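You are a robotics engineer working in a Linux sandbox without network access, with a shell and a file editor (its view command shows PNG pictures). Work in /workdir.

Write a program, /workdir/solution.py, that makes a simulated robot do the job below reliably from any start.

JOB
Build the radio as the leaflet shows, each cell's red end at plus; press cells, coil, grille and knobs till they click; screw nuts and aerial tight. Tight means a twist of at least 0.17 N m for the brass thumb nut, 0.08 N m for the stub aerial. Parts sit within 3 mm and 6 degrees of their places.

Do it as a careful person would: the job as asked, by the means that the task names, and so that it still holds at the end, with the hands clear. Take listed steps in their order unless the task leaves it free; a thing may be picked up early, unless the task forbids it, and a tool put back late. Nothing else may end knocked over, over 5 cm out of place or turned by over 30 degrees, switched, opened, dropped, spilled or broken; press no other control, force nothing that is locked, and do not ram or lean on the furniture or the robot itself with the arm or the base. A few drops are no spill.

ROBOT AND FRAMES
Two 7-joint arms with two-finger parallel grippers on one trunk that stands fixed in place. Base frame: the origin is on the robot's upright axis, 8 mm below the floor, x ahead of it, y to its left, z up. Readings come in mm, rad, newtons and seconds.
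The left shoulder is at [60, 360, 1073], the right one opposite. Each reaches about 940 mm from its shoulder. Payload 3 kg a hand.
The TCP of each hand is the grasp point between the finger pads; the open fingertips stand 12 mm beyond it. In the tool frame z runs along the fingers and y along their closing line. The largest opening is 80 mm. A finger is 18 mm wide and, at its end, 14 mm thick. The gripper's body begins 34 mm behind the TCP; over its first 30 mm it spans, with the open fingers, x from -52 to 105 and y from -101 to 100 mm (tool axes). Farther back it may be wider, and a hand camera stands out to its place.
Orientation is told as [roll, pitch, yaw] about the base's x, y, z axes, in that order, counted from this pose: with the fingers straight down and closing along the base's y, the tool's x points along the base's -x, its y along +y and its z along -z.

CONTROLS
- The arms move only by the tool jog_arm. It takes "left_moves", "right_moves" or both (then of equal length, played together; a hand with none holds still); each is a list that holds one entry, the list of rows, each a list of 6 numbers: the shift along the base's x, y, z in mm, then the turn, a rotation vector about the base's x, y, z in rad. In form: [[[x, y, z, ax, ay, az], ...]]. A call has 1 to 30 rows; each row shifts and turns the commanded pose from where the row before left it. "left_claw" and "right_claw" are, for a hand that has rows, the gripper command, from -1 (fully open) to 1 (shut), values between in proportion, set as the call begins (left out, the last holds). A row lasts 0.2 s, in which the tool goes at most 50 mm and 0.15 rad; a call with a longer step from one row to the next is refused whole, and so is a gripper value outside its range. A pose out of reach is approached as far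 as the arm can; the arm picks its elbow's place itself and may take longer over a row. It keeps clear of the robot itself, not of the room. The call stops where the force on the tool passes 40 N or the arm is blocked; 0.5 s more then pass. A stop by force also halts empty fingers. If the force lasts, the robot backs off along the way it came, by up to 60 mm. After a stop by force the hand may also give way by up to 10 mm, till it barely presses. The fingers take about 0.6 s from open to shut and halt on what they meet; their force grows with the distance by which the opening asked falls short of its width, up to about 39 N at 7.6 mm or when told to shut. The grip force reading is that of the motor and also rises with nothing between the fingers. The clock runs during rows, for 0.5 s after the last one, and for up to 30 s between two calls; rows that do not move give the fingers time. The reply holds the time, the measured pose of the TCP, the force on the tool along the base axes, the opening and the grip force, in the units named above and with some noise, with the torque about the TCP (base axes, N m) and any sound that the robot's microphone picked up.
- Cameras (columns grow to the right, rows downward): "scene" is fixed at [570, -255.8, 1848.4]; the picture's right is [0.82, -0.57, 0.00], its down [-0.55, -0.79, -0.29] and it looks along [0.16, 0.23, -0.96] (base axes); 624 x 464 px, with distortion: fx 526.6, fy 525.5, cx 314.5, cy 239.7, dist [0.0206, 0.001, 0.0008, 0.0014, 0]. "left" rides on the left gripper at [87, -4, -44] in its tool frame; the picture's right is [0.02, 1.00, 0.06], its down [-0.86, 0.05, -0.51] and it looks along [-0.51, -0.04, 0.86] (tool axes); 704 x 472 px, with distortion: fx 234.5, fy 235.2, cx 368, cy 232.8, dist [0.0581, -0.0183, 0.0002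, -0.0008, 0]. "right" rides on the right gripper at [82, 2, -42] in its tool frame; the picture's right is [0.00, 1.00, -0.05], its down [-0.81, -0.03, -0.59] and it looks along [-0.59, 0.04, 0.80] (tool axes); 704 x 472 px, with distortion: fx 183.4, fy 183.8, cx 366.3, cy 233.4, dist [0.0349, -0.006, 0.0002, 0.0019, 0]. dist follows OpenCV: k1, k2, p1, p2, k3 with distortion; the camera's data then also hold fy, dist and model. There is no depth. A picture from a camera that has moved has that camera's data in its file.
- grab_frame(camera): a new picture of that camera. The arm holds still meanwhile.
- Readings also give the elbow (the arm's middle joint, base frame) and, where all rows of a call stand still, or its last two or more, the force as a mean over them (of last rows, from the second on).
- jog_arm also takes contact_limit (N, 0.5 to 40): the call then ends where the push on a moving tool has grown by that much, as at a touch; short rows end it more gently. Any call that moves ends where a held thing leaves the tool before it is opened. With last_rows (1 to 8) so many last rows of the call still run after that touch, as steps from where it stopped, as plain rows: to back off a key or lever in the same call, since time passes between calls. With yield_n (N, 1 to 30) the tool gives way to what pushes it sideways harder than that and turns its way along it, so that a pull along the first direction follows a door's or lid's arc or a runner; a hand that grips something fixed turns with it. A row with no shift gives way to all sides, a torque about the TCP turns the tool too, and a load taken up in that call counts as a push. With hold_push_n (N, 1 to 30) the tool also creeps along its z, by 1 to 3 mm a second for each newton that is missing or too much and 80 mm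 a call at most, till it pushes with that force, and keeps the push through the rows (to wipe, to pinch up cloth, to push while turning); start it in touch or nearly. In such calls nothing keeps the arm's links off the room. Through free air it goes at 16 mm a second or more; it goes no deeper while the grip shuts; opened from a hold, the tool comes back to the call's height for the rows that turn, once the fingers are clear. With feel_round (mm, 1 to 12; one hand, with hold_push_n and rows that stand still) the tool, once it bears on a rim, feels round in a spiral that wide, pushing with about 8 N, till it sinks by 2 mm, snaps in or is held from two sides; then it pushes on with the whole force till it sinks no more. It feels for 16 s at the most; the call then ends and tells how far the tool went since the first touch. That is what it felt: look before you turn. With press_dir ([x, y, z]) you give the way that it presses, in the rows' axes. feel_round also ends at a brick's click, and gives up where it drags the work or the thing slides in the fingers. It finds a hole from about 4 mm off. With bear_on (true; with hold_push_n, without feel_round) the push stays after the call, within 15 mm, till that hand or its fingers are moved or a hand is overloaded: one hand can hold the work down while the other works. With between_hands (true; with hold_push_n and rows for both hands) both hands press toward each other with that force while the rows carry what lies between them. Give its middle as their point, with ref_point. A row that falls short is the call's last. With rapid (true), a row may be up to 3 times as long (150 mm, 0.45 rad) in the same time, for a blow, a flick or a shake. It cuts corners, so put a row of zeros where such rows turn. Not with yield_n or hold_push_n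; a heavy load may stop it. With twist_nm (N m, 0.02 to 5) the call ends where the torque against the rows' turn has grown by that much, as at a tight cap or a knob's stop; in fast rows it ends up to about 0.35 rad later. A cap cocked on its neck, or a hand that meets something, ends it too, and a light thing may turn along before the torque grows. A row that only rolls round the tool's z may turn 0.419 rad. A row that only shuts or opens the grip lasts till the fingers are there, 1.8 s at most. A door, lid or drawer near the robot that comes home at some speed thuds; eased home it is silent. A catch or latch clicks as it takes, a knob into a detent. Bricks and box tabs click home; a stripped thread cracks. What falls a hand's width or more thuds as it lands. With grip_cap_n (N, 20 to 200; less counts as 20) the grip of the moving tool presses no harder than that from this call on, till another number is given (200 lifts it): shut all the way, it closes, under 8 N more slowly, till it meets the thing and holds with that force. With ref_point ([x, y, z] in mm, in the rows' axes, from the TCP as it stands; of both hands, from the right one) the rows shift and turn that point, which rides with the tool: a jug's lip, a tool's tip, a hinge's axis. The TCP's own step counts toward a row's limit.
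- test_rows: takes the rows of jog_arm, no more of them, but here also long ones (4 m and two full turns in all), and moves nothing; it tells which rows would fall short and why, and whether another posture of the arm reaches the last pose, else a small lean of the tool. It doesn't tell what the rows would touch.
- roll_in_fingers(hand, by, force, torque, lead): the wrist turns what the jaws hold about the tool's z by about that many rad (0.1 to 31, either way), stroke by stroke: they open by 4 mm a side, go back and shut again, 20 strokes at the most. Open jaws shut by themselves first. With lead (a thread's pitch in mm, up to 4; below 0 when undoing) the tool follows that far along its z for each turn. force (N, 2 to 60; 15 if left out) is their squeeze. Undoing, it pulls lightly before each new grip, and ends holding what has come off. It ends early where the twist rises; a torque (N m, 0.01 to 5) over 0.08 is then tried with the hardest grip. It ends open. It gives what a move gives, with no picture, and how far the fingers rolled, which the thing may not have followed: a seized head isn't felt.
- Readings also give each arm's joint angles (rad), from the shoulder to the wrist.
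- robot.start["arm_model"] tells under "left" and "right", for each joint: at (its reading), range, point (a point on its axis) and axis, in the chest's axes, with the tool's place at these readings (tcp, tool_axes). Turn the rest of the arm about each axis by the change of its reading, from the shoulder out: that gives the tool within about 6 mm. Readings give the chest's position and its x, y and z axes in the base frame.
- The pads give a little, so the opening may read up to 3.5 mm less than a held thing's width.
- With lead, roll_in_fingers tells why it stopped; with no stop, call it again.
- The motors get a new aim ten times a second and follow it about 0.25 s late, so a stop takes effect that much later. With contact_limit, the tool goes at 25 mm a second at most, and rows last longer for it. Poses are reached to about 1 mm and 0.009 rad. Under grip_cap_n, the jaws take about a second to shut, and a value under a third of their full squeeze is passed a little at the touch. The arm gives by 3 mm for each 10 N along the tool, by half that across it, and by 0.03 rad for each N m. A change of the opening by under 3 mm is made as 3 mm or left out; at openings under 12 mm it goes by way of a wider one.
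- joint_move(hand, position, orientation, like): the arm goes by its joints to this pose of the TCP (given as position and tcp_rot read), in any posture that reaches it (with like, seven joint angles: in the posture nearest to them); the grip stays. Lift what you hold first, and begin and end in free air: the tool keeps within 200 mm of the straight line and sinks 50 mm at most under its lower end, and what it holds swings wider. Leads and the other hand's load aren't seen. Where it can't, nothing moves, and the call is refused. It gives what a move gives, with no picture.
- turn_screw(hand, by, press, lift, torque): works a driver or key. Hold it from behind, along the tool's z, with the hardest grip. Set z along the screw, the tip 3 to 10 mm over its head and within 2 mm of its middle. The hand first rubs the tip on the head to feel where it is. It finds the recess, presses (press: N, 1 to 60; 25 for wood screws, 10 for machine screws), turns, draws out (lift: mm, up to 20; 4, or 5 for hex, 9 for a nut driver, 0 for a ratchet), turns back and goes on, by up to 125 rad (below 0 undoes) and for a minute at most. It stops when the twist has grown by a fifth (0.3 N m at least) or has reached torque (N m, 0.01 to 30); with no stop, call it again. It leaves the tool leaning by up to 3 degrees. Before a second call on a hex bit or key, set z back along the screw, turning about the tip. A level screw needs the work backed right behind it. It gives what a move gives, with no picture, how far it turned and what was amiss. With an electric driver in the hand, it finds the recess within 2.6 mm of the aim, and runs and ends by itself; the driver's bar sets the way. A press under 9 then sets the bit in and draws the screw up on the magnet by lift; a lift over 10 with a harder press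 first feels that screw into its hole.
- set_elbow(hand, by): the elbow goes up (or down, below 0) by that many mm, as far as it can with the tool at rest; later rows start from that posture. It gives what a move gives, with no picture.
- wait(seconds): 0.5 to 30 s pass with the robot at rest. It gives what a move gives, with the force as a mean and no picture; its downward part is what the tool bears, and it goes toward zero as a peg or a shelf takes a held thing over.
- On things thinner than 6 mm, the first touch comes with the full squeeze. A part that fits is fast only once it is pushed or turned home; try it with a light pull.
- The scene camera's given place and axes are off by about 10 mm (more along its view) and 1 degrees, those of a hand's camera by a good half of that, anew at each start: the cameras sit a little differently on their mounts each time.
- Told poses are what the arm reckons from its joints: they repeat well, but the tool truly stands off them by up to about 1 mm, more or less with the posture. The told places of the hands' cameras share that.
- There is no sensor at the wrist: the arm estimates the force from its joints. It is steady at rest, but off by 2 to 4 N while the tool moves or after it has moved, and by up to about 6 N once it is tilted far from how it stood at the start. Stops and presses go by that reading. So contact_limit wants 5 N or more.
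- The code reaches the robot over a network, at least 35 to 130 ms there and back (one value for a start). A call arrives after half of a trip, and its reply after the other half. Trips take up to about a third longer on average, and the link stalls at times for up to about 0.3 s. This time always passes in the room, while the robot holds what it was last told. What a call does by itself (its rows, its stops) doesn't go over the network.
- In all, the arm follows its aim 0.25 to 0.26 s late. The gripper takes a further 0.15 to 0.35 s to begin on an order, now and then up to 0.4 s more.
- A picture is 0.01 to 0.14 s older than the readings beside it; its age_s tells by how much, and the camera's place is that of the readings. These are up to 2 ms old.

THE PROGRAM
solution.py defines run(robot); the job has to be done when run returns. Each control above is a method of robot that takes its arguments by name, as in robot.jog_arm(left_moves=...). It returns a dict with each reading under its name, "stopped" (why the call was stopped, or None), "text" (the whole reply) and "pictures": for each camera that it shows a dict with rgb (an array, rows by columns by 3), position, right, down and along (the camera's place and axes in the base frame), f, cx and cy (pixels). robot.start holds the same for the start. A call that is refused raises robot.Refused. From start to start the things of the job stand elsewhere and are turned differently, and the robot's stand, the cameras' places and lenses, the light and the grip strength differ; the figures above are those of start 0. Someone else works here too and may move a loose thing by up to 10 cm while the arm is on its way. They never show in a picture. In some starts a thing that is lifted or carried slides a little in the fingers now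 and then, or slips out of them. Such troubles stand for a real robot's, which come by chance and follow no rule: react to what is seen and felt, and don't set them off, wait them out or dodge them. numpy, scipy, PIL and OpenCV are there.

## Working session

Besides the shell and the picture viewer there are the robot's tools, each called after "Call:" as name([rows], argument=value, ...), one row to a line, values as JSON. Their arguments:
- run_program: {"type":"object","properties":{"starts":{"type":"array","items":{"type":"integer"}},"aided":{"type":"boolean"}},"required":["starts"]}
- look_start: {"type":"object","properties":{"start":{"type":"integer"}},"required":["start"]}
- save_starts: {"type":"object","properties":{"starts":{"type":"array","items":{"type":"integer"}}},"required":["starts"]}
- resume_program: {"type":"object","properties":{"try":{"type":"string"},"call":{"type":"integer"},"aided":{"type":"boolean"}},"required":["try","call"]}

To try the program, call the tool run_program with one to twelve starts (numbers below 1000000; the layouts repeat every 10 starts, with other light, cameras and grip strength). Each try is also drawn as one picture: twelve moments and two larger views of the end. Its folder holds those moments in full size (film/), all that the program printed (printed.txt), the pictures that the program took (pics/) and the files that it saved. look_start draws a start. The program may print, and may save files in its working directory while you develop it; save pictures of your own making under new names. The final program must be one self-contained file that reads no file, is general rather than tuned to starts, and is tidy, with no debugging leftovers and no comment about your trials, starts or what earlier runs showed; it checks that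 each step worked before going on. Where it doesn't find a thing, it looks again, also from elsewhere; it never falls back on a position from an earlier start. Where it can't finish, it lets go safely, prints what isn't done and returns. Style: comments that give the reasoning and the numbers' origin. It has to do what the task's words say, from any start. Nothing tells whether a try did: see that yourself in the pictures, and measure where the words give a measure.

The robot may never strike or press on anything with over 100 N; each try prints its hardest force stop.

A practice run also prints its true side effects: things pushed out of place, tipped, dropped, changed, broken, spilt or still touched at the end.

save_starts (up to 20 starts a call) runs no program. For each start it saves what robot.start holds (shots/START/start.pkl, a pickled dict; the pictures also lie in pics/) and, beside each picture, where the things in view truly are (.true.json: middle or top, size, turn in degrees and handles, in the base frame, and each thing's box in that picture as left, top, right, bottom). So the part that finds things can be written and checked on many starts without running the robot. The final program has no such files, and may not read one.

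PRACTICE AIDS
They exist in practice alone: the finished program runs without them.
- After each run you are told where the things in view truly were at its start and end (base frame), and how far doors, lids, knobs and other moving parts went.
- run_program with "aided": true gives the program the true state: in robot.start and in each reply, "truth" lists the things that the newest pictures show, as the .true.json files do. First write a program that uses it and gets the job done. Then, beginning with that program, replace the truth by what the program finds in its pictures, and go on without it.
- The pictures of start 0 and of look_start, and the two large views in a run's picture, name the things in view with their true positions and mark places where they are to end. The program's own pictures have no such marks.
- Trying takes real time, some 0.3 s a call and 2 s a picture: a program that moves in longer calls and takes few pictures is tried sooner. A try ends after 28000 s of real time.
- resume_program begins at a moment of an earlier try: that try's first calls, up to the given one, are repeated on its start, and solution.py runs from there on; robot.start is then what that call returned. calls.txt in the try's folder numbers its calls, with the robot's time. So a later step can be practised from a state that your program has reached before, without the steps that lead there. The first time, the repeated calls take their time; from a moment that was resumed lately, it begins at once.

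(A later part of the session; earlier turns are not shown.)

View /tmp/v2005.png

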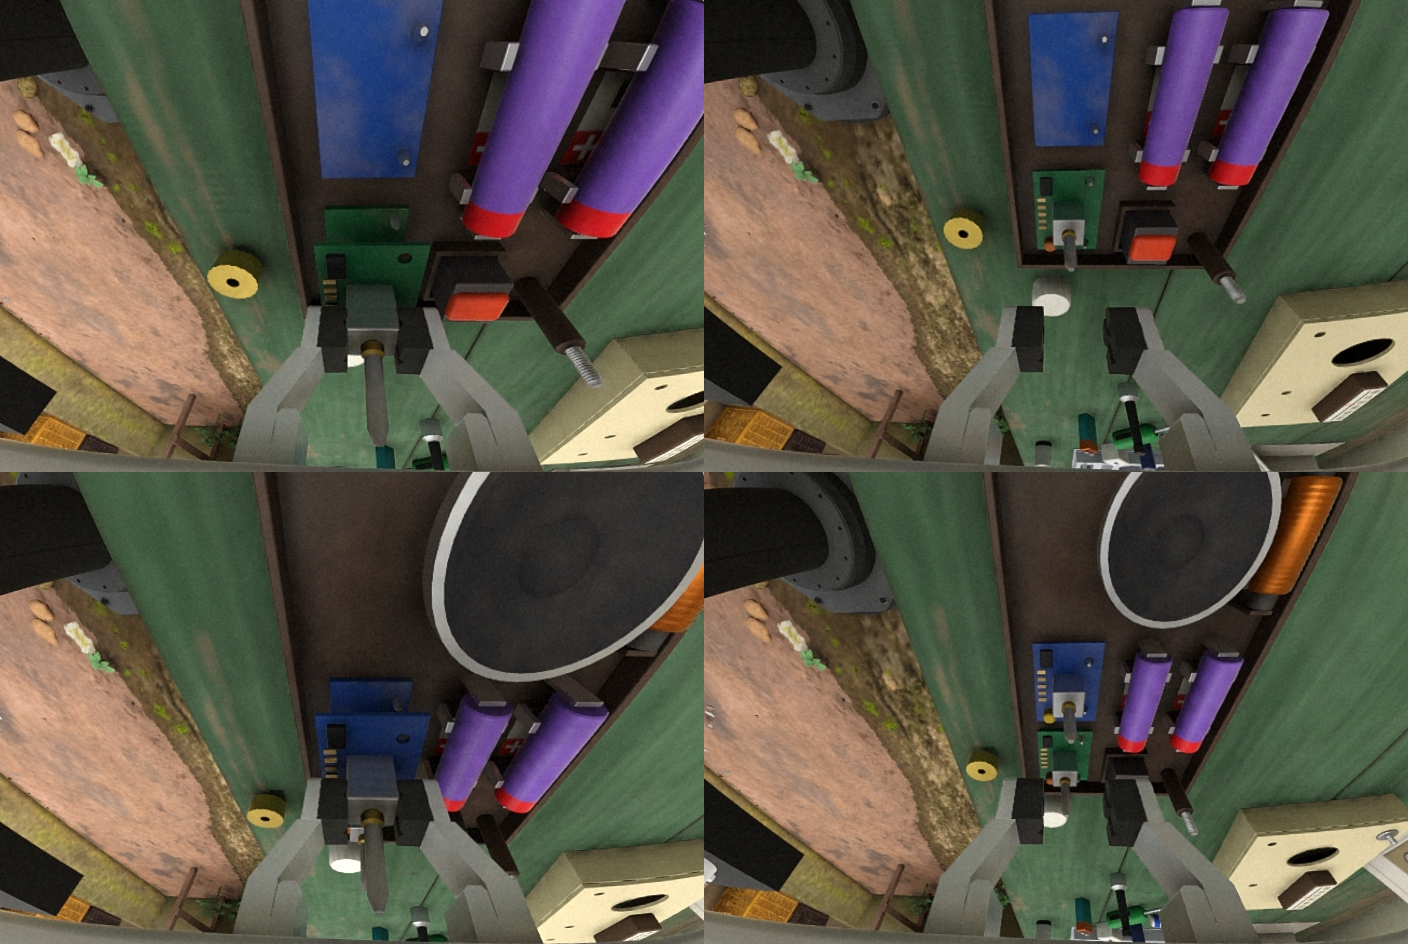

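```bash
cd /workdir; echo "--- imports / file access / prints"; grep -n -E "^(import|from) |open\(|\.load\(|imread|imwrite|\.save\(|pickle|truth|print\(|sleep" solution.py; echo "--- words about trials"; grep -n -i -E "trial|start [0-9]|\brun [0-9]|earlier run|debug|TODO|XXX|practice|aided" solution.py; echo "--- no way"; grep -n "no way to move" solution.py; grep -n -E "^(def|class) |^    def " solution.py | sed -n 1,200p | cut -c1-120 | tr '\n' ';' | cut -c1-7000
```

```text
--- imports / file access / prints
10:import collections
11:import contextlib
12:import functools
13:import itertools
14:import re
16:import cv2
17:import numpy as np
18:from numpy.linalg import inv
19:from scipy.spatial.transform import Rotation
1099:def footprint(kind, pose):
1902:        start, load = arms.aim[hand], arms.load(hand)
1907:        elif arms.load(hand) > load + 2.5:  # it weighs some 4 N
2027:                min(gap(shell.kind, pose, footprint(thing.kind, thing.pose)).min() for pose in sweep) <
2028:                min(12, gap(shell.kind, shell.pose, footprint(thing.kind, thing.pose)).min() - 1)]
2036:            if cost(goal) == np.inf or self.bench.bare_round(footprint(shell.kind, goal)).min() < 10:
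2417:                print(f"Trying again: {trouble}.")
2442:            print(f"Given up: {trouble}.")
2443:    print("Not fitted: " + ", ".join(step.kind for step in builder.todo) if builder.todo else "The radio is built.")
--- words about trials
1881:        self.todo = list(STEPS)
1938:        self.todo = [self.towards_plus(step, close, shells["left"]) for step in self.todo]
2061:        seat = next(step.seat for step in self.todo if step.kind == thing.kind)
2069:        for step in self.todo:
2220:            self.todo.insert(0, thing.fitted)
2426:        while self.todo:
2427:            self.attempt(lambda _: self.fit(self.todo[0]))
2428:            self.todo.pop(0)
2443:    print("Not fitted: " + ", ".join(step.kind for step in builder.todo) if builder.todo else "The radio is built.")
--- no way
1816:        raise Trouble(f"there is no way to move the {thing.kind}")
27:def frame(xyz=(0, 0, 0), turn=(0, 0, 0)):;35:def flat(x, y, z, yaw=0.0):;40:def apply(pose, points):;44:def raised(pose, height):;48:def yaw_of(pose):;52:def tilt_of(pose):;56:def turn_between(start, end):;61:def wrap(angle, period=2 * np.pi):;65:def length(vectors):;69:def unit(vectors):;73:def spaced(low, high, step):;82:class Solid:;91:    def __init__(self, pose, size, height, is_round, paint, edges):;99:    def rim(self, level, step):;116:    def corners(self, step):;121:    def edge_points(self, eye, step):;138:    def upright_edges(self, eye):;152:    def face_points(self, step):;166:    def blocks(self, eye, points, margin=-0.2):;185:    def distance(self, points):;196:def box(x, y, wide, deep, foot, top, paint=None, edges=""):;200:def disc(x, y, diameter, foot, top, paint=None, edges=""):;206:def socket(diameter):;211:def rod(start, end, diameter, paint=None, edges=""):;217:def hidden(solids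, eye, points, margin=-0.2):;244:def back_shell():;267:def front_shell():;275:def board(name):;316:def skin_of(kind):;322:def heights_of(kind, pose):;328:def gripper(opening):;337:def whole_hand(opening):;345:def edge_floor(brightness):;372:def shows(labels, paint):;376:class Lens:;379:    def __init__(self):;385:class View:;388:    def __init__(self, picture, lens, tool, opening):;403:    def camera(self):;406:    def pixels(self, points):;417:    def project(self, points):;420:    def in_picture(self, points):;426:    def sees(self, points, but=None):;436:    def measures(self):;442:    def labels(self):;449:    def paints_at(self, points):;460:    def edge_maps(self):;473:    def sample(self, pixels, image=None):;485:class Outline:;488:    def __init__(self, view, solids, pose, key=None):;501:    def pixels(self, in_camera):;504:    def lay(self, in_camera):;509:    def profile(self, in_camera, reach):;519:    def match(self, in_camera, reach):;530:    def shifts(self, in_camera):;534:def seek_edges(outlines, placer, ranges, values):;563:def solve_edges(outlines, placer, spreads, values, widths):;569:    def shifts(at):;585:def fit_edges(outlines, placer, spreads, values, reaches):;595:def moved(pose, values):;600:def fit_model(views, solids, pose, ranges, spreads, key=None, axes=None):;624:def calibrate(views, shell):;639:    def placer(at):;655:def painted_points(kind):;666:def paints_facing(kind, eye):;674:def marks_of(kind):;686:class Ground:;689:    def __init__(self, views, low, high, level, step):;696:    def labels(self, height):;700:    def share(self, paint, height):;705:    def likely_poses(self, kind, count, where=True):;729:def colour_fit(views, kind, pose, key=None):;743:def examine(views, kind, pose, reach, key=None, flips=False):;757:def orientations(kind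):;768:def accounted_for(view):;787:def paint_votes(view, kind, points):;797:def tumbled_poses(views, kind, place, cloud, shunned=(), reach=90, count=24):;844:def examine_tumbled(views, kind, pose, reach, key=None):;872:class Trouble(Exception):;876:def tool_pose(xyz, heading, lean=0.0):;881:def heading_of(tool):;885:def lean_of(tool):;889:def withdrawn(tool, height):;895:def bearing(hand, point):;899:def twist_of(hand, tool):;904:def wrist_of(hand, tool):;911:def stretch_of(hand, tool):;915:def posture_of(hand, tool):;925:def in_reach(hand, tool, stretch=EASY_STRETCH):;930:def within_reach(hand, tool, stretch=EASY_STRETCH):;944:def path_between(hand, start, end, step, swing=0.14, twist=0.0):;965:class Arms:;968:    def __init__(self, robot):;975:    def pose(self, hand):;980:    def opening(self, hand):;983:    def load(self, hand):;986:    def twist(self, hand):;989:    def call(self, control, **arguments):;1000:    def jog(self, hand, poses, **options):;1014:    def move(self, hand, *goals, step=25.0, swing=0.14, **options):;1024:    def settle(self, hand, goal, within=0.35):;1037:    def set_opening(self, hand, opening):;1042:    def roll(self, hand, **options):;1048:    def rebase(self, hand, bias, views):;1055:    def look(self, hand):;1079:def clearance(solids, pose, points, cap=20.0):;1090:def gap(kind, pose, points):;1099:def footprint(kind, pose):;1104:def closed(mask, width):;1110:def nearest_views(views, kind, pose, key=None):;1117:class Thing:;1120:    def __init__(self, kind, pose):;1126:    def pose(self):;1130:    def place(self):;1133:    def put(self, pose, carrier=None):;1137:class Bench:;1140:    def __init__(self, arms):;1147:    def loose(self, kind):;1150:    def is_tumbled(self, thing):;1154:    def strike_off(self, thing, shift=0):;1158:    def found_again(self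, thing):;1165:    def cloud(self, *but):;1170:    def look(self, hand):;1173:    def furnish(self, views):;1179:    def learn_colour(self, views):;1185:    def search(self, views, kinds, area=WORK_AREA):;1206:    def refit(self, views, thing, reach):;1217:    def check_stance(self, views, thing):;1239:    def best_tumbled(self, views, kind, poses):;1262:    def review(self, views):;1279:    def stray_patches(self, views, kind, count):;1295:    def missing(self):;1298:    def map_ground(self, views):;1318:    def over_bench(self, points):;1322:    def bare_round(self, points, gaps=1):;1390:def grips_for(hand, ways, leans=(0,)):;1395:def fitting_grips(kind):;1399:def square_pinches(thing):;1412:def rough_pinches(thing):;1427:def hand_corners(opening):;1431:def swept(tool, cloud):;1438:def slide_of(kind):;1443:def cheapest(options, cost):;1449:class Hands:;1452:    def __init__(self, robot):;1463:    def room(self, hand, tool, opening, cloud):;1476:    def cost(self, hand, tool, opening, cloud, stretch=EASY_STRETCH):;1485:    def taking_cost(self, grip, pose, cloud, stretch=EASY_STRETCH):;1498:    def go(self, hand, *goals, **options):;1505:    def is_clear(self, hand, tool, cloud):;1514:    def travel(self, hand, goal):;1536:    def park(self, hand, unless=None):;1541:    def look_from(self, hand, tool):;1545:    def look_round(self, hand, place, higher=0):;1555:    def inspect(self, kind, place):;1567:    def find_at(self, kind, places):;1582:    def rise(self, hand, height):;1585:    def lower(self, hand, depth, step=1.5):;1592:    def push(self, hand, force, rows=6, **options):;1598:    def approach(self, thing, grip):;1617:    def lose(self, thing):;1622:    def pinch(self, thing, grip):;1637:    def shut(self, thing, grip):;1646:    def take(self, thing, grip):;1652: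    def carry(self, thing, grip):;1659:    def grip_of(self, hand):;1662:    def has_slipped(self, hand):;1666:    def check_hold(self, hand, view):;1682:    def release(self, hand, play, carrier=None):;1688:    def leaving(self, kind, grip, place):;1700:    def set_down(self, hand, pose):;1719:    def put_back(self, hand):;1727:    def turn_over(self, thing, grip):;1762:    def handling_grips(self, thing, pinches):;1790:    def free_spots(self, thing, keep_out):;1800:    def shift(self, thing, later, keep_out=()):;1818:    def resting_place(self, thing, grip, later, keep_out=()):;1864:def seat_turns(kind):;1869:def between(start, end, count):;1876:class 
```

```bash
cd /workdir; sed -n 860,965p solution.py; echo ...; sed -n 1335,1500p solution.py
```

```text
# From the arm model: the wrist lies 207 mm behind the TCP and 88 mm aside, and at most 719 mm
# from the shoulder. Exact work stays further inside, since a straight arm feels forces badly.
WRIST_BACK, WRIST_ASIDE = 207.0, 88.0
FULL_STRETCH, EASY_STRETCH = 715.0, 704.0
# Its housing is taken as balls along the sixth joint's axis; the forearm joins it on the inner side.
# As the arm picks its elbow's place, either end of that axis may dip by this much (rad).
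WRIST_RADIUS, WRIST_SPAN, WRIST_DIP = 45.0, (-40, 0, 40, 80), 0.3
# The last joint runs from -3.65 to 2.08 rad; 0.2 rad is kept in hand at both ends.
TWIST_MIDDLE, TWIST_RANGE = -0.785, 2.66
LEAST_BEND = -0.38  # the same for the sixth joint, which ends at -0.58


class Trouble(Exception):
    """A step didn't work out."""


def tool_pose(xyz, heading, lean=0.0):
    """The hand with its camera looking toward heading and the fingers leaning that way."""
    return flat(*xyz, heading) @ frame(turn=(0, -lean, 0)) @ FINGERS_DOWN


def heading_of(tool):
    return float(np.arctan2(-tool[0, 1], tool[1, 1]))


def lean_of(tool):
    return float(np.arctan2(-tool[2, 0], -tool[2, 2]))


def withdrawn(tool, height):
    """The hand this much higher, on the way that leads straight out from between its fingers."""
    way = UP - tool[:3, 1] * tool[2, 1]
    return frame(way * height / way[2]) @ tool


def bearing(hand, point):
    return float(np.arctan2(point[1] - SHOULDER[hand][1], point[0] - SHOULDER[hand][0]))


def twist_of(hand, tool):
    """About what the last joint reads at this pose, counted from the middle of its range."""
    return wrap(SIDE[hand] * (heading_of(tool) - bearing(hand, tool[:3, 3])) - TWIST_MIDDLE)


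def wrist_of(hand, tool):
    axis = tool[:3, 2]
    joint = tool[:3, 3] - WRIST_BACK * axis
    outward = joint - SHOULDER[hand]
    return joint - WRIST_ASIDE * unit(outward - axis * (outward @ axis))


def stretch_of(hand, tool):
    return length(wrist_of(hand, tool) - SHOULDER[hand])


def posture_of(hand, tool):
    """About what the second and the sixth joint read, from the long links' lengths and crooks in the arm model."""
    wrist, upper, fore = wrist_of(hand, tool) - SHOULDER[hand], 326.6, 392.8
    slope, span = np.arccos(unit(wrist)[2]), length(wrist)
    at_shoulder, at_wrist = (np.arccos(np.clip((one ** 2 + span ** 2 - other ** 2) / (2 * one * span), -1, 1))
                             for one, other in ((upper, fore), (fore, upper)))
    outward = np.arctan2(tool[:2, 2] @ unit(wrist[:2]), -tool[2, 2])
    return slope - at_shoulder - 0.255, np.pi - slope - at_wrist - 0.212 - outward


def in_reach(hand, tool, stretch=EASY_STRETCH):
    return (330 < stretch_of(hand, tool) < stretch and abs(twist_of(hand, tool)) < TWIST_RANGE
            and (tool[2, 2] < -0.99 or posture_of(hand, tool)[1] > LEAST_BEND))


def within_reach(hand, tool, stretch=EASY_STRETCH):
    """The pose, moved toward the shoulder or away from it as far as is needed.

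    With the upper arm upright, two joints share an axis and can wind each other to their ends.
    """
    tool = tool.copy()
    for _ in range(100):
        way = int(posture_of(hand, tool)[0] < 0.2) - int(stretch_of(hand, tool) >= stretch)
        if not way:
            break
        tool[:2, 3] += 3 * way * unit(tool[:2, 3] - SHOULDER[hand][:2])
    return tool


def path_between(hand, start, end, step, swing=0.14, twist=0.0):
    """Poses along a straight line, with the hand turning the way its last joint allows.

    The two ends of that joint's range give nearly the same pose; twist, its reading at the start, tells them apart.
    """
    before, after = heading_of(start), heading_of(end)
    turn = (SIDE[hand] * (twist_of(hand, end) - twist - wrap(twist_of(hand, start) - twist))
            + bearing(hand, end[:3, 3]) - bearing(hand, start[:3, 3]))
    if abs(wrap(after - before)) < 0.3:
        turn = wrap(after - before)
    lean = turn_between(flat(0, 0, 0, -before) @ start, flat(0, 0, 0, -after) @ end)
    shift = end[:3, 3] - start[:3, 3]
    count = int(np.ceil(max(length(shift) / step, (abs(turn) + length(lean)) / swing, 1e-6)))
    poses = []
    for share in np.arange(1, count + 1) / count:
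        pose = flat(0, 0, 0, before + share * turn) @ frame(turn=share * lean) @ flat(0, 0, 0, -before) @ start
        pose[:3, 3] = start[:3, 3] + share * shift
        poses.append(pose)
    return poses


class Arms:
...
LENGTHWISE, CROSSWISE = (0, np.pi), (np.pi / 2, -np.pi / 2)
TIP = 12.0  # the fingertips stand this far beyond the TCP
PLAY = 12.0  # the fingers come down this much wider than the part
# How each part is held to be fitted: (the TCP in the part's frame, headings, the part's width).
# The heights keep the fingertips off the bench and the seat, and the hand's body, 34 mm behind
# the TCP, over the posts, the shafts and the aerial.
BOARD_GRIP = [((0, 0, 23), LENGTHWISE + CROSSWISE, 18)]
GRIPS = {
    "coil": [((0, 0, 6.5), LENGTHWISE, 15.3)],
    "cell": [((0, 0, 5.5), LENGTHWISE, 17.3)],
    "choke": [((x, 0, 26), LENGTHWISE, 24) for x in (-4, 4)] + [((0, 0, 26), CROSSWISE, 28)],
    "speaker": [((0, 0, 28), ALL_ROUND, 56)],
    "blue board": BOARD_GRIP,
    "green board": BOARD_GRIP,
    "front": [((0, 20, 42), LENGTHWISE, 24)],
    "nut": [((0, 0, 15), ALL_ROUND, 25)],
    "grille": [((0, 0, 19), ALL_ROUND, 56)],
    "red knob": [((0, 0, 16), ALL_ROUND, 24)],
    "white knob": [((0, 0, 16), ALL_ROUND, 32)],
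    "aerial": [((0, 0, 44), ALL_ROUND, 11.5)],
}
# Where a part can be pinched to move it, however it lies: (the point between the pads, headings, width).
BOARD_PINCH = [((0, 0, 17), LENGTHWISE + CROSSWISE, 18), ((0, 0, 35), ALL_ROUND, 6), ((0, 0, 43), ALL_ROUND, 6)]
PINCHES = {
    "coil": [((x, 0, 0), LENGTHWISE, 15.3) for x in range(-16, 17, 8)] + [((0, 0, 0), CROSSWISE, 52)],
    "cell": [((x, 0, 0), LENGTHWISE, 17.3) for x in range(-24, 25, 8)] + [((0, 0, 0), CROSSWISE, 65)],
    "choke": [way for side in (-7, 0, 7) for z in (6, 13, 19)
              for way in (((side, 0, z), LENGTHWISE, 24), ((0, side, z), CROSSWISE, 28))],
    "speaker": [((0, 0, 24), ALL_ROUND, 56), ((0, 0, 7), ALL_ROUND, 27)],
    "blue board": BOARD_PINCH,
    "green board": BOARD_PINCH,
    "front": [((0, 20, 38), LENGTHWISE, 24)],
    "nut": [((0, 0, z), ALL_ROUND, 25) for z in (8, 12)],
    "grille": [((0, 0, 10), ALL_ROUND, 56)],
    "red knob": [((0, 0, z), ALL_ROUND, 23.5) for z in (7, 13)],
    "white knob": [((0, 0, z), ALL_ROUND, 31.5) for z in (7, 13)],
    "aerial": [((0, 0, 34), ALL_ROUND, 11.5), ((0, 0, 52), ALL_ROUND, 11.5)],
}
# Leaning outward by 0.8 rad, the fingers reach 90 mm further. Beyond 1 rad the wrist meets the bench.
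STEEPEST = 1.01
HEAD_DOWN = 2.3  # tilted further than this, a part can't be stood up by leaning one hand
# Costs that outweigh all others: for a grip that doesn't hold a part square, and for one
# that has failed before or has less than about 1.3 mm of room.
ROUGH, RISKY = 50, 100
# Views of a place from all round: (turn from the arm's bearing, lean, mm back, mm up).
ALL_ROUND_VIEWS = ((0, 0.5, 60, 115), (1.3, -0.1, 0, 130), (-1.3, -0.1, 0, 130), (-2.7, -0.35, -10, 130))

# The camera's line of sight to what lies just under the fingers, in the tool frame.
SIGHT = [Solid(frame((19, 0, -6), (0, 2.3, 0)), (6, 6), 90, True, None, "")]

# local: the tool in the part's frame; stance: how the part is to lie when it is put down.
UPRIGHT = np.eye(4)
Grip = collections.namedtuple("Grip", "hand local width play stance", defaults=[PLAY, UPRIGHT])


def grips_for(hand, ways, leans=(0,)):
    return [Grip(hand, tool_pose(point, heading, lean), width)
            for point, headings, width in ways for heading in headings for lean in leans]


def fitting_grips(kind):
    return [grip for hand in SIDE for grip in grips_for(hand, GRIPS[kind])]


def square_pinches(thing):
    """Yields the grips, with their costs, that hold a thing as it lies and can stand it more nearly upright."""
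    head_down = tilt_of(thing.pose) > HEAD_DOWN
    for point, headings, width in PINCHES[thing.kind]:
        for grip in grips_for(None, [(point, headings, width)], np.arange(-31, 32) * 0.1):
            slope = abs((thing.pose @ grip.local)[2, 1])
            if slope < (0.2 if headings is ALL_ROUND else 0.6):  # a round part always offers a level closing line
                # The hand should stand about along the part's upright: from its top, or from its foot if that is up.
                askew = abs(wrap(lean_of(grip.local) + np.pi * head_down) + 0.2)
                yield grip, (3 * slope + 6 * max(0, askew - (0.2 if head_down else 0.7))
                             + length(point - thing.outline.middle) / 15 + (abs(width - GRIPS[thing.kind][0][2]) > 5))


def rough_pinches(thing):
    """The same for grips across a thing in any direction. It may turn as the fingers shut."""
    skin, stance = apply(thing.pose, skin_of(thing.kind)), frame(-thing.place) @ thing.pose
    points = [apply(thing.pose, point) for point, _, _ in PINCHES[thing.kind] if thing.kind not in SQUAT]
    for point, heading, lean in itertools.product([skin.mean(0)] + points, ALL_ROUND, np.arange(-3, 4) * 0.3):
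        tool = tool_pose(point, heading, lean)
        x, y, z = apply(inv(tool), skin).T
        across = y[(np.abs(x) < 9) & (np.abs(z) < TIP)]  # what lies between the pads
        if np.ptp(across) < 72:
            tool = tool @ frame((0, (across.min() + across.max()) / 2, 0))
            yield (Grip(None, inv(thing.pose) @ tool, np.ptp(across), stance=stance),
                   ROUGH + np.ptp(across) / 10 + length(point - skin.mean(0)) / 15)


@functools.cache
def hand_corners(opening):
    return np.vstack([solid.corners(12) for solid in whole_hand(opening)])


def swept(tool, cloud):
    """The cloud, drawn out along the way by which the fingers come to this pose."""
    way, offsets = (withdrawn(tool, 1) - tool)[:3, 3], cloud - tool[:3, 3]
    near = cloud[(length(offsets) < 70) & (offsets[:, 2] > -20)]
    return np.vstack([cloud] + [near[near[:, 2] - depth > tool[2, 3] - 20] - depth * way for depth in range(4, 60, 4)])


def slide_of(kind):
    """How far a part may slide down between the fingers without leaving them."""
    return max(14, OUTLINES[kind].height - 35)


def cheapest(options, cost):
    """The option of the least cost and that cost; None if all are infinite."""
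    costs = [cost(option) for option in options]
    return (options[int(np.argmin(costs))], min(costs)) if min(costs, default=np.inf) < np.inf else (None, np.inf)


class Hands:
    """What the hands can do with a thing."""

    def __init__(self, robot):
        self.arms = Arms(robot)
        self.bench = Bench(self.arms)
        self.held = {hand: None for hand in SIDE}
        self.stance = {hand: UPRIGHT for hand in SIDE}
        self.slipped = {hand: False for hand in SIDE}
        self.home = {}  # for each kind, where such a part last stood on the bench
        self.misses = []  # poses in which the fingers got no hold

    # ---- choosing poses

    def room(self, hand, tool, opening, cloud):
        """How far the hand stays from the cloud and, counted fivefold, from the bench."""
        over_bench = apply(tool, hand_corners(round(opening)))[:, 2].min() - self.bench.level
        room = clearance(whole_hand(opening), tool, cloud, min(12, 5 * over_bench)) if over_bench > 0 else 0
        # A leaning hand brings the wrist's housing down. Its place is less sure, so its room counts half.
        if room > 0 and tool[2, 2] > -0.95:
            wrist = wrist_of(hand, tool)
            inward = SIDE[hand] * unit(np.cross(wrist - tool[:3, 3], tool[:3, 2]))
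            for middle in (wrist + span * inward - abs(span) * WRIST_DIP * UP for span in WRIST_SPAN):
                nearest = length(cloud - middle).min(initial=middle[2] - self.bench.level)
                room = min(room, (nearest - WRIST_RADIUS) / 2)
        return room

    def cost(self, hand, tool, opening, cloud, stretch=EASY_STRETCH):
        """How awkward a pose is; infinite where it can't be taken."""
        room = self.room(hand, tool, opening, cloud) if in_reach(hand, tool, stretch) else 0
        if room < 0.1:
            return np.inf
        crowded = 10 - clearance(whole_hand(opening), tool, self.bench.clutter, 10)
        return (12 / (room + 0.5) + 0.3 * crowded + max(0, stretch_of(hand, tool) - 690) / 8
                + 0.1 * twist_of(hand, tool) ** 2)

    def taking_cost(self, grip, pose, cloud, stretch=EASY_STRETCH):
        """The same for a grip, which also needs a free way in, and is the better for a free view."""
        tool, opening = pose @ grip.local, min(grip.width + grip.play, 80)
        if self.cost(grip.hand, tool, opening, cloud, stretch) == np.inf:
            return np.inf
        # Turned half round, the hand puts its fingers in the same places.
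        missed = sum(length(tool[:3, 3] - miss[:3, 3]) < 8 and np.abs(np.diag(inv(tool) @ miss)).min() > 0.94
                     for miss in self.misses)
        return (self.cost(grip.hand, tool, opening, swept(tool, cloud), stretch)
                + 0.8 * (clearance(SIGHT, tool, cloud, 1) < 0) + 6 * missed)

    # ---- getting about

    def go(self, hand, *goals, **options):
        stop = self.arms.move(hand, *goals, **options)
        if stop and "left the tool" in stop:
```

```bash
cd /workdir; sed -n 1595,1660p solution.py; echo ...; sed -n 1760,1835p solution.py; ls; ls src
```

```text
    # ---- taking and leaving

    def approach(self, thing, grip):
        """Measures the thing from close by, ending with the fingers just over it."""
        arms, bench, hand = self.arms, self.bench, grip.hand
        tips = apply(thing.pose @ grip.local, hand_corners(round(grip.width)))[:, 2].min()
        over = 25 if thing.outline.radius > 100 else max(20, heights_of(thing.kind, thing.pose).max() - tips + 8)
        views = []
        for height, reach in ((over + 70, 6), (over, 2)):
            self.travel(hand, within_reach(hand, withdrawn(thing.pose @ grip.local, height), FULL_STRETCH))
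            if abs(arms.opening(hand) - min(grip.width + 30, 80)) > 4:
                arms.set_opening(hand, grip.width + 30)
            view, skin = bench.look(hand), apply(thing.pose, skin_of(thing.kind))
            # A picture in which the radio or the fingers hide most of the thing tells nothing.
            if view.sees(skin, thing).sum() > 0.4 * view.in_picture(skin)[1].sum():
                views.append(view)
                if not bench.refit([view], thing, reach):
                    self.lose(thing)
        bench.refit(views, thing, 0)
        bench.check_stance(views, thing)

    def lose(self, thing):
        if thing.kind != "back":
            self.bench.strike_off(thing)
        raise Trouble(f"the {thing.kind} isn't where it was")

    def pinch(self, thing, grip):
        """Brings the fingers down round the thing and shuts them."""
        arms, hand = self.arms, grip.hand
        self.approach(thing, grip)
        goal = thing.pose @ grip.local
        self.misses.append(goal)
        arms.set_opening(hand, grip.width + grip.play)
        self.go(hand, within_reach(hand, withdrawn(goal, arms.aim[hand][2, 3] - goal[2, 3]), FULL_STRETCH))
        # A touch within 3.5 mm of the goal is the bench, whose height is known to about 1 mm.
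        if arms.move(hand, goal, step=4, contact_limit=7) and arms.pose(hand)[2, 3] > goal[2, 3] + 3.5:
            raise Trouble(f"the fingers met something on the way down to the {thing.kind}")
        arms.settle(hand, raised(goal, max(0, arms.aim[hand][2, 3] - goal[2, 3])), 0.7)
        self.shut(thing, grip)
        self.misses.pop()

    def shut(self, thing, grip):
        held = self.arms.set_opening(grip.hand, 0)
        # The pads give, so the opening reads up to 3.5 mm less than the width.
        if not max(grip.width - 4 if grip.stance is UPRIGHT else 2, 1) < held < grip.width + 2:
            self.arms.set_opening(grip.hand, max(grip.width, held) + grip.play)
            if not thing.carrier and thing.kind != "back":
                self.bench.strike_off(thing)  # it doesn't lie as was thought, so it is looked for afresh
            raise Trouble(f"the fingers shut to {held} mm on the {thing.kind}")

    def take(self, thing, grip):
        self.pinch(thing, grip)
        if not self.bench.is_tumbled(thing):
            self.home[thing.kind] = thing.pose
        self.carry(thing, grip)

    def carry(self, thing, grip):
        """Notes that the thing rides on the hand, whose fingers have brought it to their middle and square to them."""
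        local = inv(grip.local)
        local[[0, 2], 3] = (inv(self.arms.pose(grip.hand)) @ thing.pose)[[0, 2], 3]
        thing.local, thing.carrier = local, functools.partial(self.arms.pose, grip.hand)
        self.held[grip.hand], self.stance[grip.hand], self.slipped[grip.hand] = thing, grip.stance, False

    def grip_of(self, hand):
        return Grip(hand, inv(self.held[hand].local), self.arms.opening(hand), stance=self.stance[hand])
...
    # ---- making room

    def handling_grips(self, thing, pinches):
        """Those of these pinches, shifted a little, that a hand has room for, with their costs."""
        kind, cloud, options, found = thing.kind, self.bench.cloud(), [], []
        for pinch, cost in pinches(thing):
            tool = thing.pose @ pinch.local
            lean = abs(lean_of(tool))
            hands = [hand for hand in SIDE if lean < STEEPEST and in_reach(hand, raised(tool, 10), FULL_STRETCH + 4)]
            # Rising keeps the tips off the ground; 2 mm short of the tips, the pads still hold.
            for hand, rise, aside in itertools.product(hands, (3, 7, 10), (0, -5, 5)):
                local = inv(thing.pose) @ raised(tool, rise) @ frame((aside, 0, 0))
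                if abs((inv(local) @ pinch.local)[0, 3]) < 7.5:
                    options += [(cost + 2 * lean + 0.025 * rise ** 2 + 0.3 * abs(aside) + 1.5 * (play < PLAY),
                                 pinch._replace(hand=hand, local=local, play=play)) for play in (PLAY, 4)]
        middle, enough = apply(thing.pose, thing.outline.middle), collections.Counter()
        near, others = (points[length(points - middle) < 60] for points in (cloud, self.bench.cloud(thing)))
        for cost, grip in sorted(options, key=lambda option: option[0]):
            tool, opening = thing.pose @ grip.local, round(grip.width + grip.play)
            if enough[grip.hand] < 25 and clearance(gripper(opening), tool, near, 1) > 0:
                # Anything else between the pads would be pushed aside or pinched along.
                caught = (np.abs(apply(inv(tool), others)) < (10, opening / 2, TIP)).all(1).any()
                risk = self.taking_cost(grip, thing.pose, cloud, FULL_STRETCH) + 6 * caught
                if risk < np.inf:
                    righting = grip.stance is UPRIGHT and tilt_of(thing.pose) < HEAD_DOWN
                    tilt = tilt_of(self.leaving(kind, grip, UPRIGHT)) if righting else 0
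                    found.append((cost + 8 * tilt + 0.5 * risk + RISKY * (risk > 6.8), grip))
                    enough[grip.hand] += 1 if tilt < 0.4 and risk < 6.8 else 0.1
        return found

    def free_spots(self, thing, keep_out):
        """Places for the thing on the bare bench, the near and roomy ones first."""
        spots = np.array([(x, y, self.bench.level + REST.get(thing.kind, 0))
                          for x in range(480, 860, 15) for y in range(-420, 421, 15)])
        taken = [(other.kind, other.pose) for other in self.bench.things if other is not thing] + list(keep_out)
        room = np.min([gap(kind, pose, spots) for kind, pose in taken] + [self.bench.bare_round(spots)], 0)
        room -= length(thing.outline.size) if not thing.outline.is_round else thing.outline.size[0]
        order = np.argsort(length(spots - thing.place) - 8 * np.minimum(room, 35))
        return spots[order][room[order] > 12]

    def shift(self, thing, later, keep_out=()):
        """Moves a thing to where it can be taken by one of the later grips."""
        options, tried = self.handling_grips(thing, square_pinches), collections.Counter()
        if all(cost > ROUGH for cost, _ in options):
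            options += self.handling_grips(thing, rough_pinches)
        for _, grip in sorted(options, key=lambda option: option[0]):
            if grip.stance is UPRIGHT and tilt_of(thing.pose) > HEAD_DOWN:
                self.take(thing, grip)
                return self.turn_over(thing, grip)
            tried[grip.hand, grip.stance is UPRIGHT] += 1
            if tried[grip.hand, grip.stance is UPRIGHT] < 3:
                pose = self.resting_place(thing, grip, later, keep_out)
                if pose is not None:
                    self.take(thing, grip)
                    return self.set_down(grip.hand, pose)
        self.bench.strike_off(thing)  # it may have been seen wrongly, so it is looked for afresh
        raise Trouble(f"there is no way to move the {thing.kind}")

    def resting_place(self, thing, grip, later, keep_out=()):
        """A pose on the bench that this grip can leave the thing in, and one of the later grips take it from."""
        cloud, hands = self.bench.cloud(thing), {way.hand for way in later}
        furthest = EASY_STRETCH + 60 * abs(lean_of(grip.stance @ grip.local))
        spots = [spot for spot in self.free_spots(thing, keep_out)
                 if any(in_reach(hand, tool_pose(spot, 0), EASY_STRETCH - 12) for hand in hands)
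                 and stretch_of(grip.hand, tool_pose(spot, 0)) < furthest]
        yaw = heading_of(thing.pose @ grip.local) - heading_of(grip.stance @ grip.local)
        poses = [flat(*spot, yaw + turn) for spot in spots[:60] for turn in (0, 0.8, -0.8, 1.6, -1.6)]
        if self.bench.is_tumbled(thing) and thing.kind in self.home and not keep_out:
            poses.insert(0, self.home[thing.kind])
        for pose in poses:
            left = self.leaving(thing.kind, grip, pose)
            if (clearance(thing.solids, left, cloud) > 3 and self.taking_cost(grip._replace(play=PLAY), left, cloud) < 5
                    and any(self.taking_cost(way, pose, cloud) < 3.5 for way in later[::1 + len(later) // 12])):
                return pose
        return None

__pycache__
alike1.py
alike2.py
ba0.py
build.sh
cal008.pkl
cal1.py
cal20020.pkl
chk.py
col008.pkl
col022.pkl
col1.py
col2.py
col3.py
col4.py
det1.py
det2.py
det3.py
det4.py
devlib.py
devrun.py
ed.py
eng.py
ex1.py
ex10.py
ex11.py
ex12.py
ex2.py
ex3.py
ex4.py
ex5.py
ex6.py
ex7.py
ex8.py
ex9.py
ex_base.py
f.sh
far1.py
far2.py
find1.py
find2.py
find_base.pkl
finds.py
flip0.py
flip1.py
flip2.py
flip3.py
geo1.py
geo2.py
geo3.py
geo4.py
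glance1.py
ins1.py
lay.py
lay2.py
lobe1.py
margins.py
mc1.py
met1.py
mont.py
multi.py
pics
plan_view.py
planv.py
qstat.py
recal.py
res.sh
runs
seat1.py
shaft1.py
shaft2.py
shift1.py
shots
show.py
slips.py
solution.py
src
src_023
src_028
src_ctx10
src_ctx11
src_ctx12
src_ctx13
src_ctx3
src_ctx4
src_ctx5
src_ctx6
src_ctx7
src_ctx8
src_ctx9
stable1.py
start0
stray1.py
stud1.py
t.py
t1.py
t2.py
t3.py
tum1.py
tum2.py
tumcache.pkl
unused.py
v
p1_geom.py
p2_models.py
p3_vision.py
p4_motion.py
p5_bench.py
p6_hands.py
p7_job.py
p8_build.py
```

```bash
cd /workdir; sed -n 1060,1332p solution.py
```

```text
        now = self.pose(hand)
        if length(now[:3, 3] - self.aim[hand][:3, 3]) > 2 or length(turn_between(now, self.aim[hand])) > 0.02:
            self.aim[hand] = now
        return View(picture, self.lenses[hand], self.pose(hand), self.opening(hand))


# ---------------------------------------------------------------- what lies on the bench

KIT = ["back", "front", "coil", "cell", "cell", "choke", "speaker", "blue board", "green board",
       "nut", "nut", "grille", "red knob", "white knob", "aerial"]
WORK_AREA = np.array([(440, -520), (1040, 460)])  # all that the arms can get at
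USUAL_LEVEL = 731.0  # only a first guess at the bench's height, good to about 10 mm
# True parts fit with a quality of 0.4 to 0.9, in the hand's shadow with as little as 0.25; an empty
# place gives less than 0.15. A long part that was moved lengthwise still shows half its edges.
SURE, BEYOND_DOUBT, STILL_THERE = 0.33, 0.45, 0.2
LONG_THERE = {"front": 0.55, "cell": 0.45, "coil": 0.43}
RADIO_THERE = 0.45  # the radio in its place shows 0.65 or more of its edges, tipped or moved about 0.3


def clearance(solids, pose, points, cap=20.0):
    """How far these solids stay from the points, up to cap."""
    reach = max(length(solid.middle) + solid.radius for solid in solids) + cap
    local, least = apply(inv(pose), points[np.abs(points - pose[:3, 3]).max(1) < reach]), cap
    for solid in solids:
        near = local[np.sum((local - solid.middle) ** 2, 1) < (solid.radius + least) ** 2]
        if len(near):
            least = min(least, solid.distance(near).min())
    return least


def gap(kind, pose, points):
    """How far the points lie from a part's outline, seen from above."""
    outline = OUTLINES[kind]
    local = np.abs(apply(inv(flat(*pose[:3, 3], yaw_of(pose))), points)[:, :2])
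    if outline.is_round:
        return length(local) - outline.size[0]
    return length(np.maximum(local - outline.size, 0)) + np.minimum((local - outline.size).max(1), 0)


def footprint(kind, pose):
    """Points along a part's outline."""
    return apply(pose, OUTLINES[kind].rim(0, 8)[0])


def closed(mask, width):
    """The mask with the gaps under this many cells wide filled in."""
    padded = np.pad(mask, width).astype(np.uint8)
    return cv2.morphologyEx(padded, cv2.MORPH_CLOSE, np.ones((width, width)))[width:-width, width:-width] > 0


def nearest_views(views, kind, pose, key=None):
    """The three nearest of the views in which nothing hides the middle of the part's top."""
    top = np.array([[*apply(pose, OUTLINES[kind].middle)[:2], heights_of(kind, pose).max()]])
    return sorted((view for view in views if view.sees(top, key)[0]),
                  key=lambda view: length(view.camera[:3, 3] - top[0]))[:3]


class Thing:
    """A part of the kit. It lies on the bench, or rides on a hand or on the back shell."""

    def __init__(self, kind, pose):
        self.kind, self.solids, self.outline = kind, MODELS[kind], OUTLINES[kind]
        self.local, self.carrier = pose, None
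        self.fitted = None  # the step that it has been used for

    @property
    def pose(self):
        return self.carrier() @ self.local if self.carrier else self.local

    @property
    def place(self):
        return self.pose[:3, 3]

    def put(self, pose, carrier=None):
        self.local, self.carrier = inv(carrier()) @ pose if carrier else pose, carrier


class Bench:
    """Keeps track of the things by the hands' cameras."""

    def __init__(self, arms):
        self.arms, self.things, self.level = arms, [], USUAL_LEVEL
        self.ground, self.bare, self.clutter = None, None, np.zeros((0, 3))
        self.last_seen = {}  # for each kind, where such a part went missing
        self.searched = collections.defaultdict(list)  # and where else it has been looked for since
        self.strictness = collections.defaultdict(lambda: 1.0)  # and which share of the usual quality is asked of it

    def loose(self, kind):
        return [thing for thing in self.things if thing.kind == kind and not thing.fitted]

    def is_tumbled(self, thing):
        """Whether the thing lies otherwise than upright on the bench."""
        return tilt_of(thing.pose) > 0.08 or thing.place[2] - REST.get(thing.kind, 0) > self.level + 3

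    def strike_off(self, thing, shift=0):
        self.things.remove(thing)
        self.last_seen[thing.kind] = np.r_[(thing.place + shift)[:2], self.level]

    def found_again(self, thing):
        """A thing that turns up just where it was missed shows poorly there, so less is asked of it next time."""
        self.searched[thing.kind].clear()
        if thing.kind in self.last_seen:
            unmoved = length((thing.place - self.last_seen.pop(thing.kind))[:2]) < 3
            self.strictness[thing.kind] = max(0.5, 0.7 * self.strictness[thing.kind]) if unmoved else 1.0

    def cloud(self, *but):
        """Points on all the things."""
        return np.vstack([np.zeros((0, 3))] + [apply(thing.pose, skin_of(thing.kind))
                                               for thing in self.things if thing not in but])

    def look(self, hand):
        return self.furnish([self.arms.look(hand)])[0]

    def furnish(self, views):
        """Tells the views what stands in the way."""
        for view in views:
            view.others = [(thing, thing.solids, thing.pose) for thing in self.things]
        return views

    def learn_colour(self, views):
        """The bench fills most of the work area, so the median there is its colour."""
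        points = np.array([(x, y, self.level) for x in range(570, 930, 6) for y in range(-380, 380, 6)])
        views[0].lens.bench_colour = np.median(np.vstack(
            [view.sample(view.project(points[view.sees(points)])) for view in views]), 0)

    def search(self, views, kinds, area=WORK_AREA):
        """Looks for a part for each entry of kinds where no known thing lies. Returns what it found."""
        found, grounds = [], {step: Ground(views, *area, self.level, step) for step in (3, 8)}
        for kind in sorted(set(kinds)):
            ground = grounds[8 if OUTLINES[kind].radius > 100 else 3]
            free = np.ones(ground.points.shape[:2], bool)
            for thing in self.things:
                if not thing.carrier:
                    free &= gap(thing.kind, thing.pose, ground.points.reshape(-1, 3)).reshape(free.shape) > 3
            for pose in ground.likely_poses(kind, kinds.count(kind) + 3, free):
                for _ in range(2):  # colours tell the turn only roughly, so a second fit starts from the first
                    pose, quality = examine(nearest_views(views, kind, pose), kind, pose, ground.step + 2, flips=True)
                    found.append((kind, pose, quality))
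        wanted, taken = list(kinds), []
        for kind, pose, quality in sorted(found, key=lambda entry: -entry[2]):
            apart = all(gap(thing.kind, thing.pose, pose[None, :3, 3])[0] > 3 for thing in taken)
            if quality > SURE and kind in wanted and apart:
                wanted.remove(kind)
                taken.append(Thing(kind, pose))
        return taken

    def refit(self, views, thing, reach):
        """Measures a thing again where it should be. Returns whether it is there."""
        if self.is_tumbled(thing):
            pose, quality = examine_tumbled(views, thing.kind, thing.pose, 0, thing)
        else:
            pose, quality = examine(views, thing.kind, thing.pose, reach, thing)
        there = quality > LONG_THERE.get(thing.kind, STILL_THERE) * self.strictness[thing.kind]
        if there:
            thing.put(pose, thing.carrier)
        return there

    def check_stance(self, views, thing):
        """Checks in close views that a part on the bench lies the way up and the way round that was thought."""
        def judged(pose):
            turn = 1e-6 if thing.outline.is_round else 0.1
            pose, support = fit_model(views, thing.solids, pose, (4, 4, 0, 0), (4, 4, 0.1, turn), thing)
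            return pose, support * colour_fit(views, thing.kind, pose, thing)

        if heights_of(thing.kind, thing.pose).min() > self.level + 3 or abs(thing.pose[2, 2]) < 0.99:
            return
        if thing.kind in SQUAT:
            upright = flat(*thing.place[:2], self.level, yaw_of(thing.pose))
            fits = [judged(upright), judged(upright @ frame(UP * thing.outline.height, (np.pi, 0, 0)))]
            (_, quality), (other, rival) = fits if thing.pose[2, 2] > 0 else fits[::-1]
            if rival > max(0.45, quality + 0.1):  # the true side fits better by 0.15 or more
                thing.put(other)
                raise Trouble(f"the {thing.kind} lies the other way up")
        if thing.kind in LOOK_ALIKE:
            other, rival = judged(thing.pose @ flat(0, 0, 0, LOOK_ALIKE[thing.kind]))
            if rival > max(SURE, 1.12 * judged(thing.pose)[1]):  # the true way round fits better by a fifth or more
                thing.put(other)
                raise Trouble(f"the {thing.kind} lies another way round")

    def best_tumbled(self, views, kind, poses):
        """The best fit from any of these poses, or from their look-alikes, and its quality."""
        def judged(pose, reach):
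            pose, quality = examine_tumbled(views, kind, pose, reach)
            skin = apply(pose, skin_of(kind))
            footing = min([skin[:, 2].min() - self.level]
                          + [clearance(thing.solids, thing.pose, skin) for thing in self.things])
            # A part rests on something. Fitted the wrong way up, it floats or sinks in by 3 mm or more.
            # Of the hollows that the models leave out, only the front shell's is deeper than 7 mm.
            footing = max(footing, min(0, skin[:, 2].min() - self.level)) if kind == "front" else footing
            likely = np.interp(footing, (-10, -7, -3.5, -1.7, 1.7, 3.5, 20), (0, 0.65, 0.65, 1, 1, 0.65, 0.3))
            is_twin = any(thing.kind == kind and length(skin.mean(0) - apply(thing.pose, skin_of(kind)).mean(0)) < 9
                          for thing in self.things)
            return pose, 0 if is_twin else quality * likely * (1 - 0.02 * tilt_of(pose))

        def best(starts):
            return max((judged(pose, 5) for pose in starts), key=lambda fit: fit[1])[0]

        middle = frame(OUTLINES[kind].middle)
        pose = best(poses) @ middle
        turns = np.vstack([np.zeros(3), np.pi * np.eye(3), np.pi / 2 * UP])
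        return judged(best([pose @ frame(turn=turn) @ inv(middle) for turn in turns]), 2)

    def review(self, views):
        """Strikes off the loose things that the views don't show in their places, and finds what is missing.

        Returns the things newly found.
        """
        for thing in [thing for thing in self.things if not thing.carrier and thing.kind != "back"]:
            near = nearest_views(self.furnish(views), thing.kind, thing.pose, thing)
            if near and not self.refit(near, thing, 4):
                self.strike_off(thing)
        known = len(self.things)
        # The front shell comes first, since it hides much and small parts could be taken for its holes.
        for kinds in (KIT[1:2], KIT[2:]):
            wanted = [kind for kind in self.missing() if kind in kinds]
            if wanted:
                self.things += self.search(self.furnish(views), wanted)
        return self.things[known:]

    def stray_patches(self, views, kind, count):
        """Yields new places where most of a part's colours show that no known thing accounts for."""
        points = self.ground.points.reshape(-1, 3)
        score = np.max([np.mean([paint_votes(view, kind, points + UP * height) == 3 for view in self.furnish(views)], 0)
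                        for height in (10, 30, 55, 60 + OUTLINES[kind].height / 2)], (0, 1)) ** 2
        blur = functools.partial(cv2.GaussianBlur, score.reshape(self.bare.shape), (0, 0))
        width = OUTLINES[kind].radius / self.ground.step / 2
        score = (blur(width) - blur(3 * width) + 0.01).ravel() * self.over_bench(points)
        if kind in self.last_seen:  # it seldom gets far
            score /= 1 + (length(points - self.last_seen[kind]) / 170) ** 3
        for _ in range(count):
            for place in self.searched[kind]:
                score[length(points - place) < 70] = -1
            self.searched[kind].append(points[score.argmax()])
            yield self.searched[kind][-1]

    def missing(self):
        return list((collections.Counter(KIT) - collections.Counter(thing.kind for thing in self.things)).elements())

    def map_ground(self, views):
        """Notes where the bench is bare, and where other things (the leaflet, tools) stand."""
        ground = self.ground = Ground(views, *WORK_AREA, self.level, 5)
        points, shape = ground.points.reshape(-1, 3), ground.points.shape[:2]
        bare = ground.share("bench", 0) > 0.3
        for thing in self.things:
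            # A part also hides a strip of the bench beside it.
            bare |= gap(thing.kind, thing.pose, points).reshape(shape) < (28 if thing.kind == "front" else 12)
        # Floor and leaflet have the colour of the bench's scuffs, but no bench all round them.
        bare |= closed(bare, 15) & (ground.share("bench", 0) + ground.share("scuff", 0) > 0.3)
        bare = cv2.medianBlur(bare.astype(np.uint8), 3)
        # Specks on the floor or the next table aren't bench: that is the one large patch.
        _, patches, stats, _ = cv2.connectedComponentsWithStats(bare, connectivity=4)
        self.bare = patches == 1 + stats[1:, cv2.CC_STAT_AREA].argmax()
        # What lies behind the bench's front edge and isn't bare is taken to rise as steeply as
        # the leaflet, which leans back by 20 degrees.
        covered = np.maximum.accumulate(self.bare, 0) & ~self.bare
        depth = cv2.distanceTransform(covered.astype(np.uint8), cv2.DIST_L2, 3) * ground.step
        self.clutter = ground.points[covered] + np.outer(np.minimum(20 + 2.7 * depth[covered], 250), UP)

    def over_bench(self, points):
        """Whether points lie over the bench; a missing part may have left a gap of up to 95 mm in the map."""
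        return self.bare_round(points, 19) > 0

    def bare_round(self, points, gaps=1):
        """How far the bare bench reaches round each point, over gaps of so many cells."""
        bare = np.pad(closed(self.bare, gaps), 1).astype(np.uint8)
        depth = cv2.distanceTransform(bare, cv2.DIST_L2, 3) * self.ground.step
        cells = np.round((points[:, :2] - WORK_AREA[0]) / self.ground.step).astype(int) + 1
        return depth[tuple(np.clip(cells, 0, np.array(depth.shape) - 1).T)]


# ---------------------------------------------------------------- handling

PARKED = {hand: tool_pose((600, 600 * side, 980), 0) for hand, side in SIDE.items()}
```

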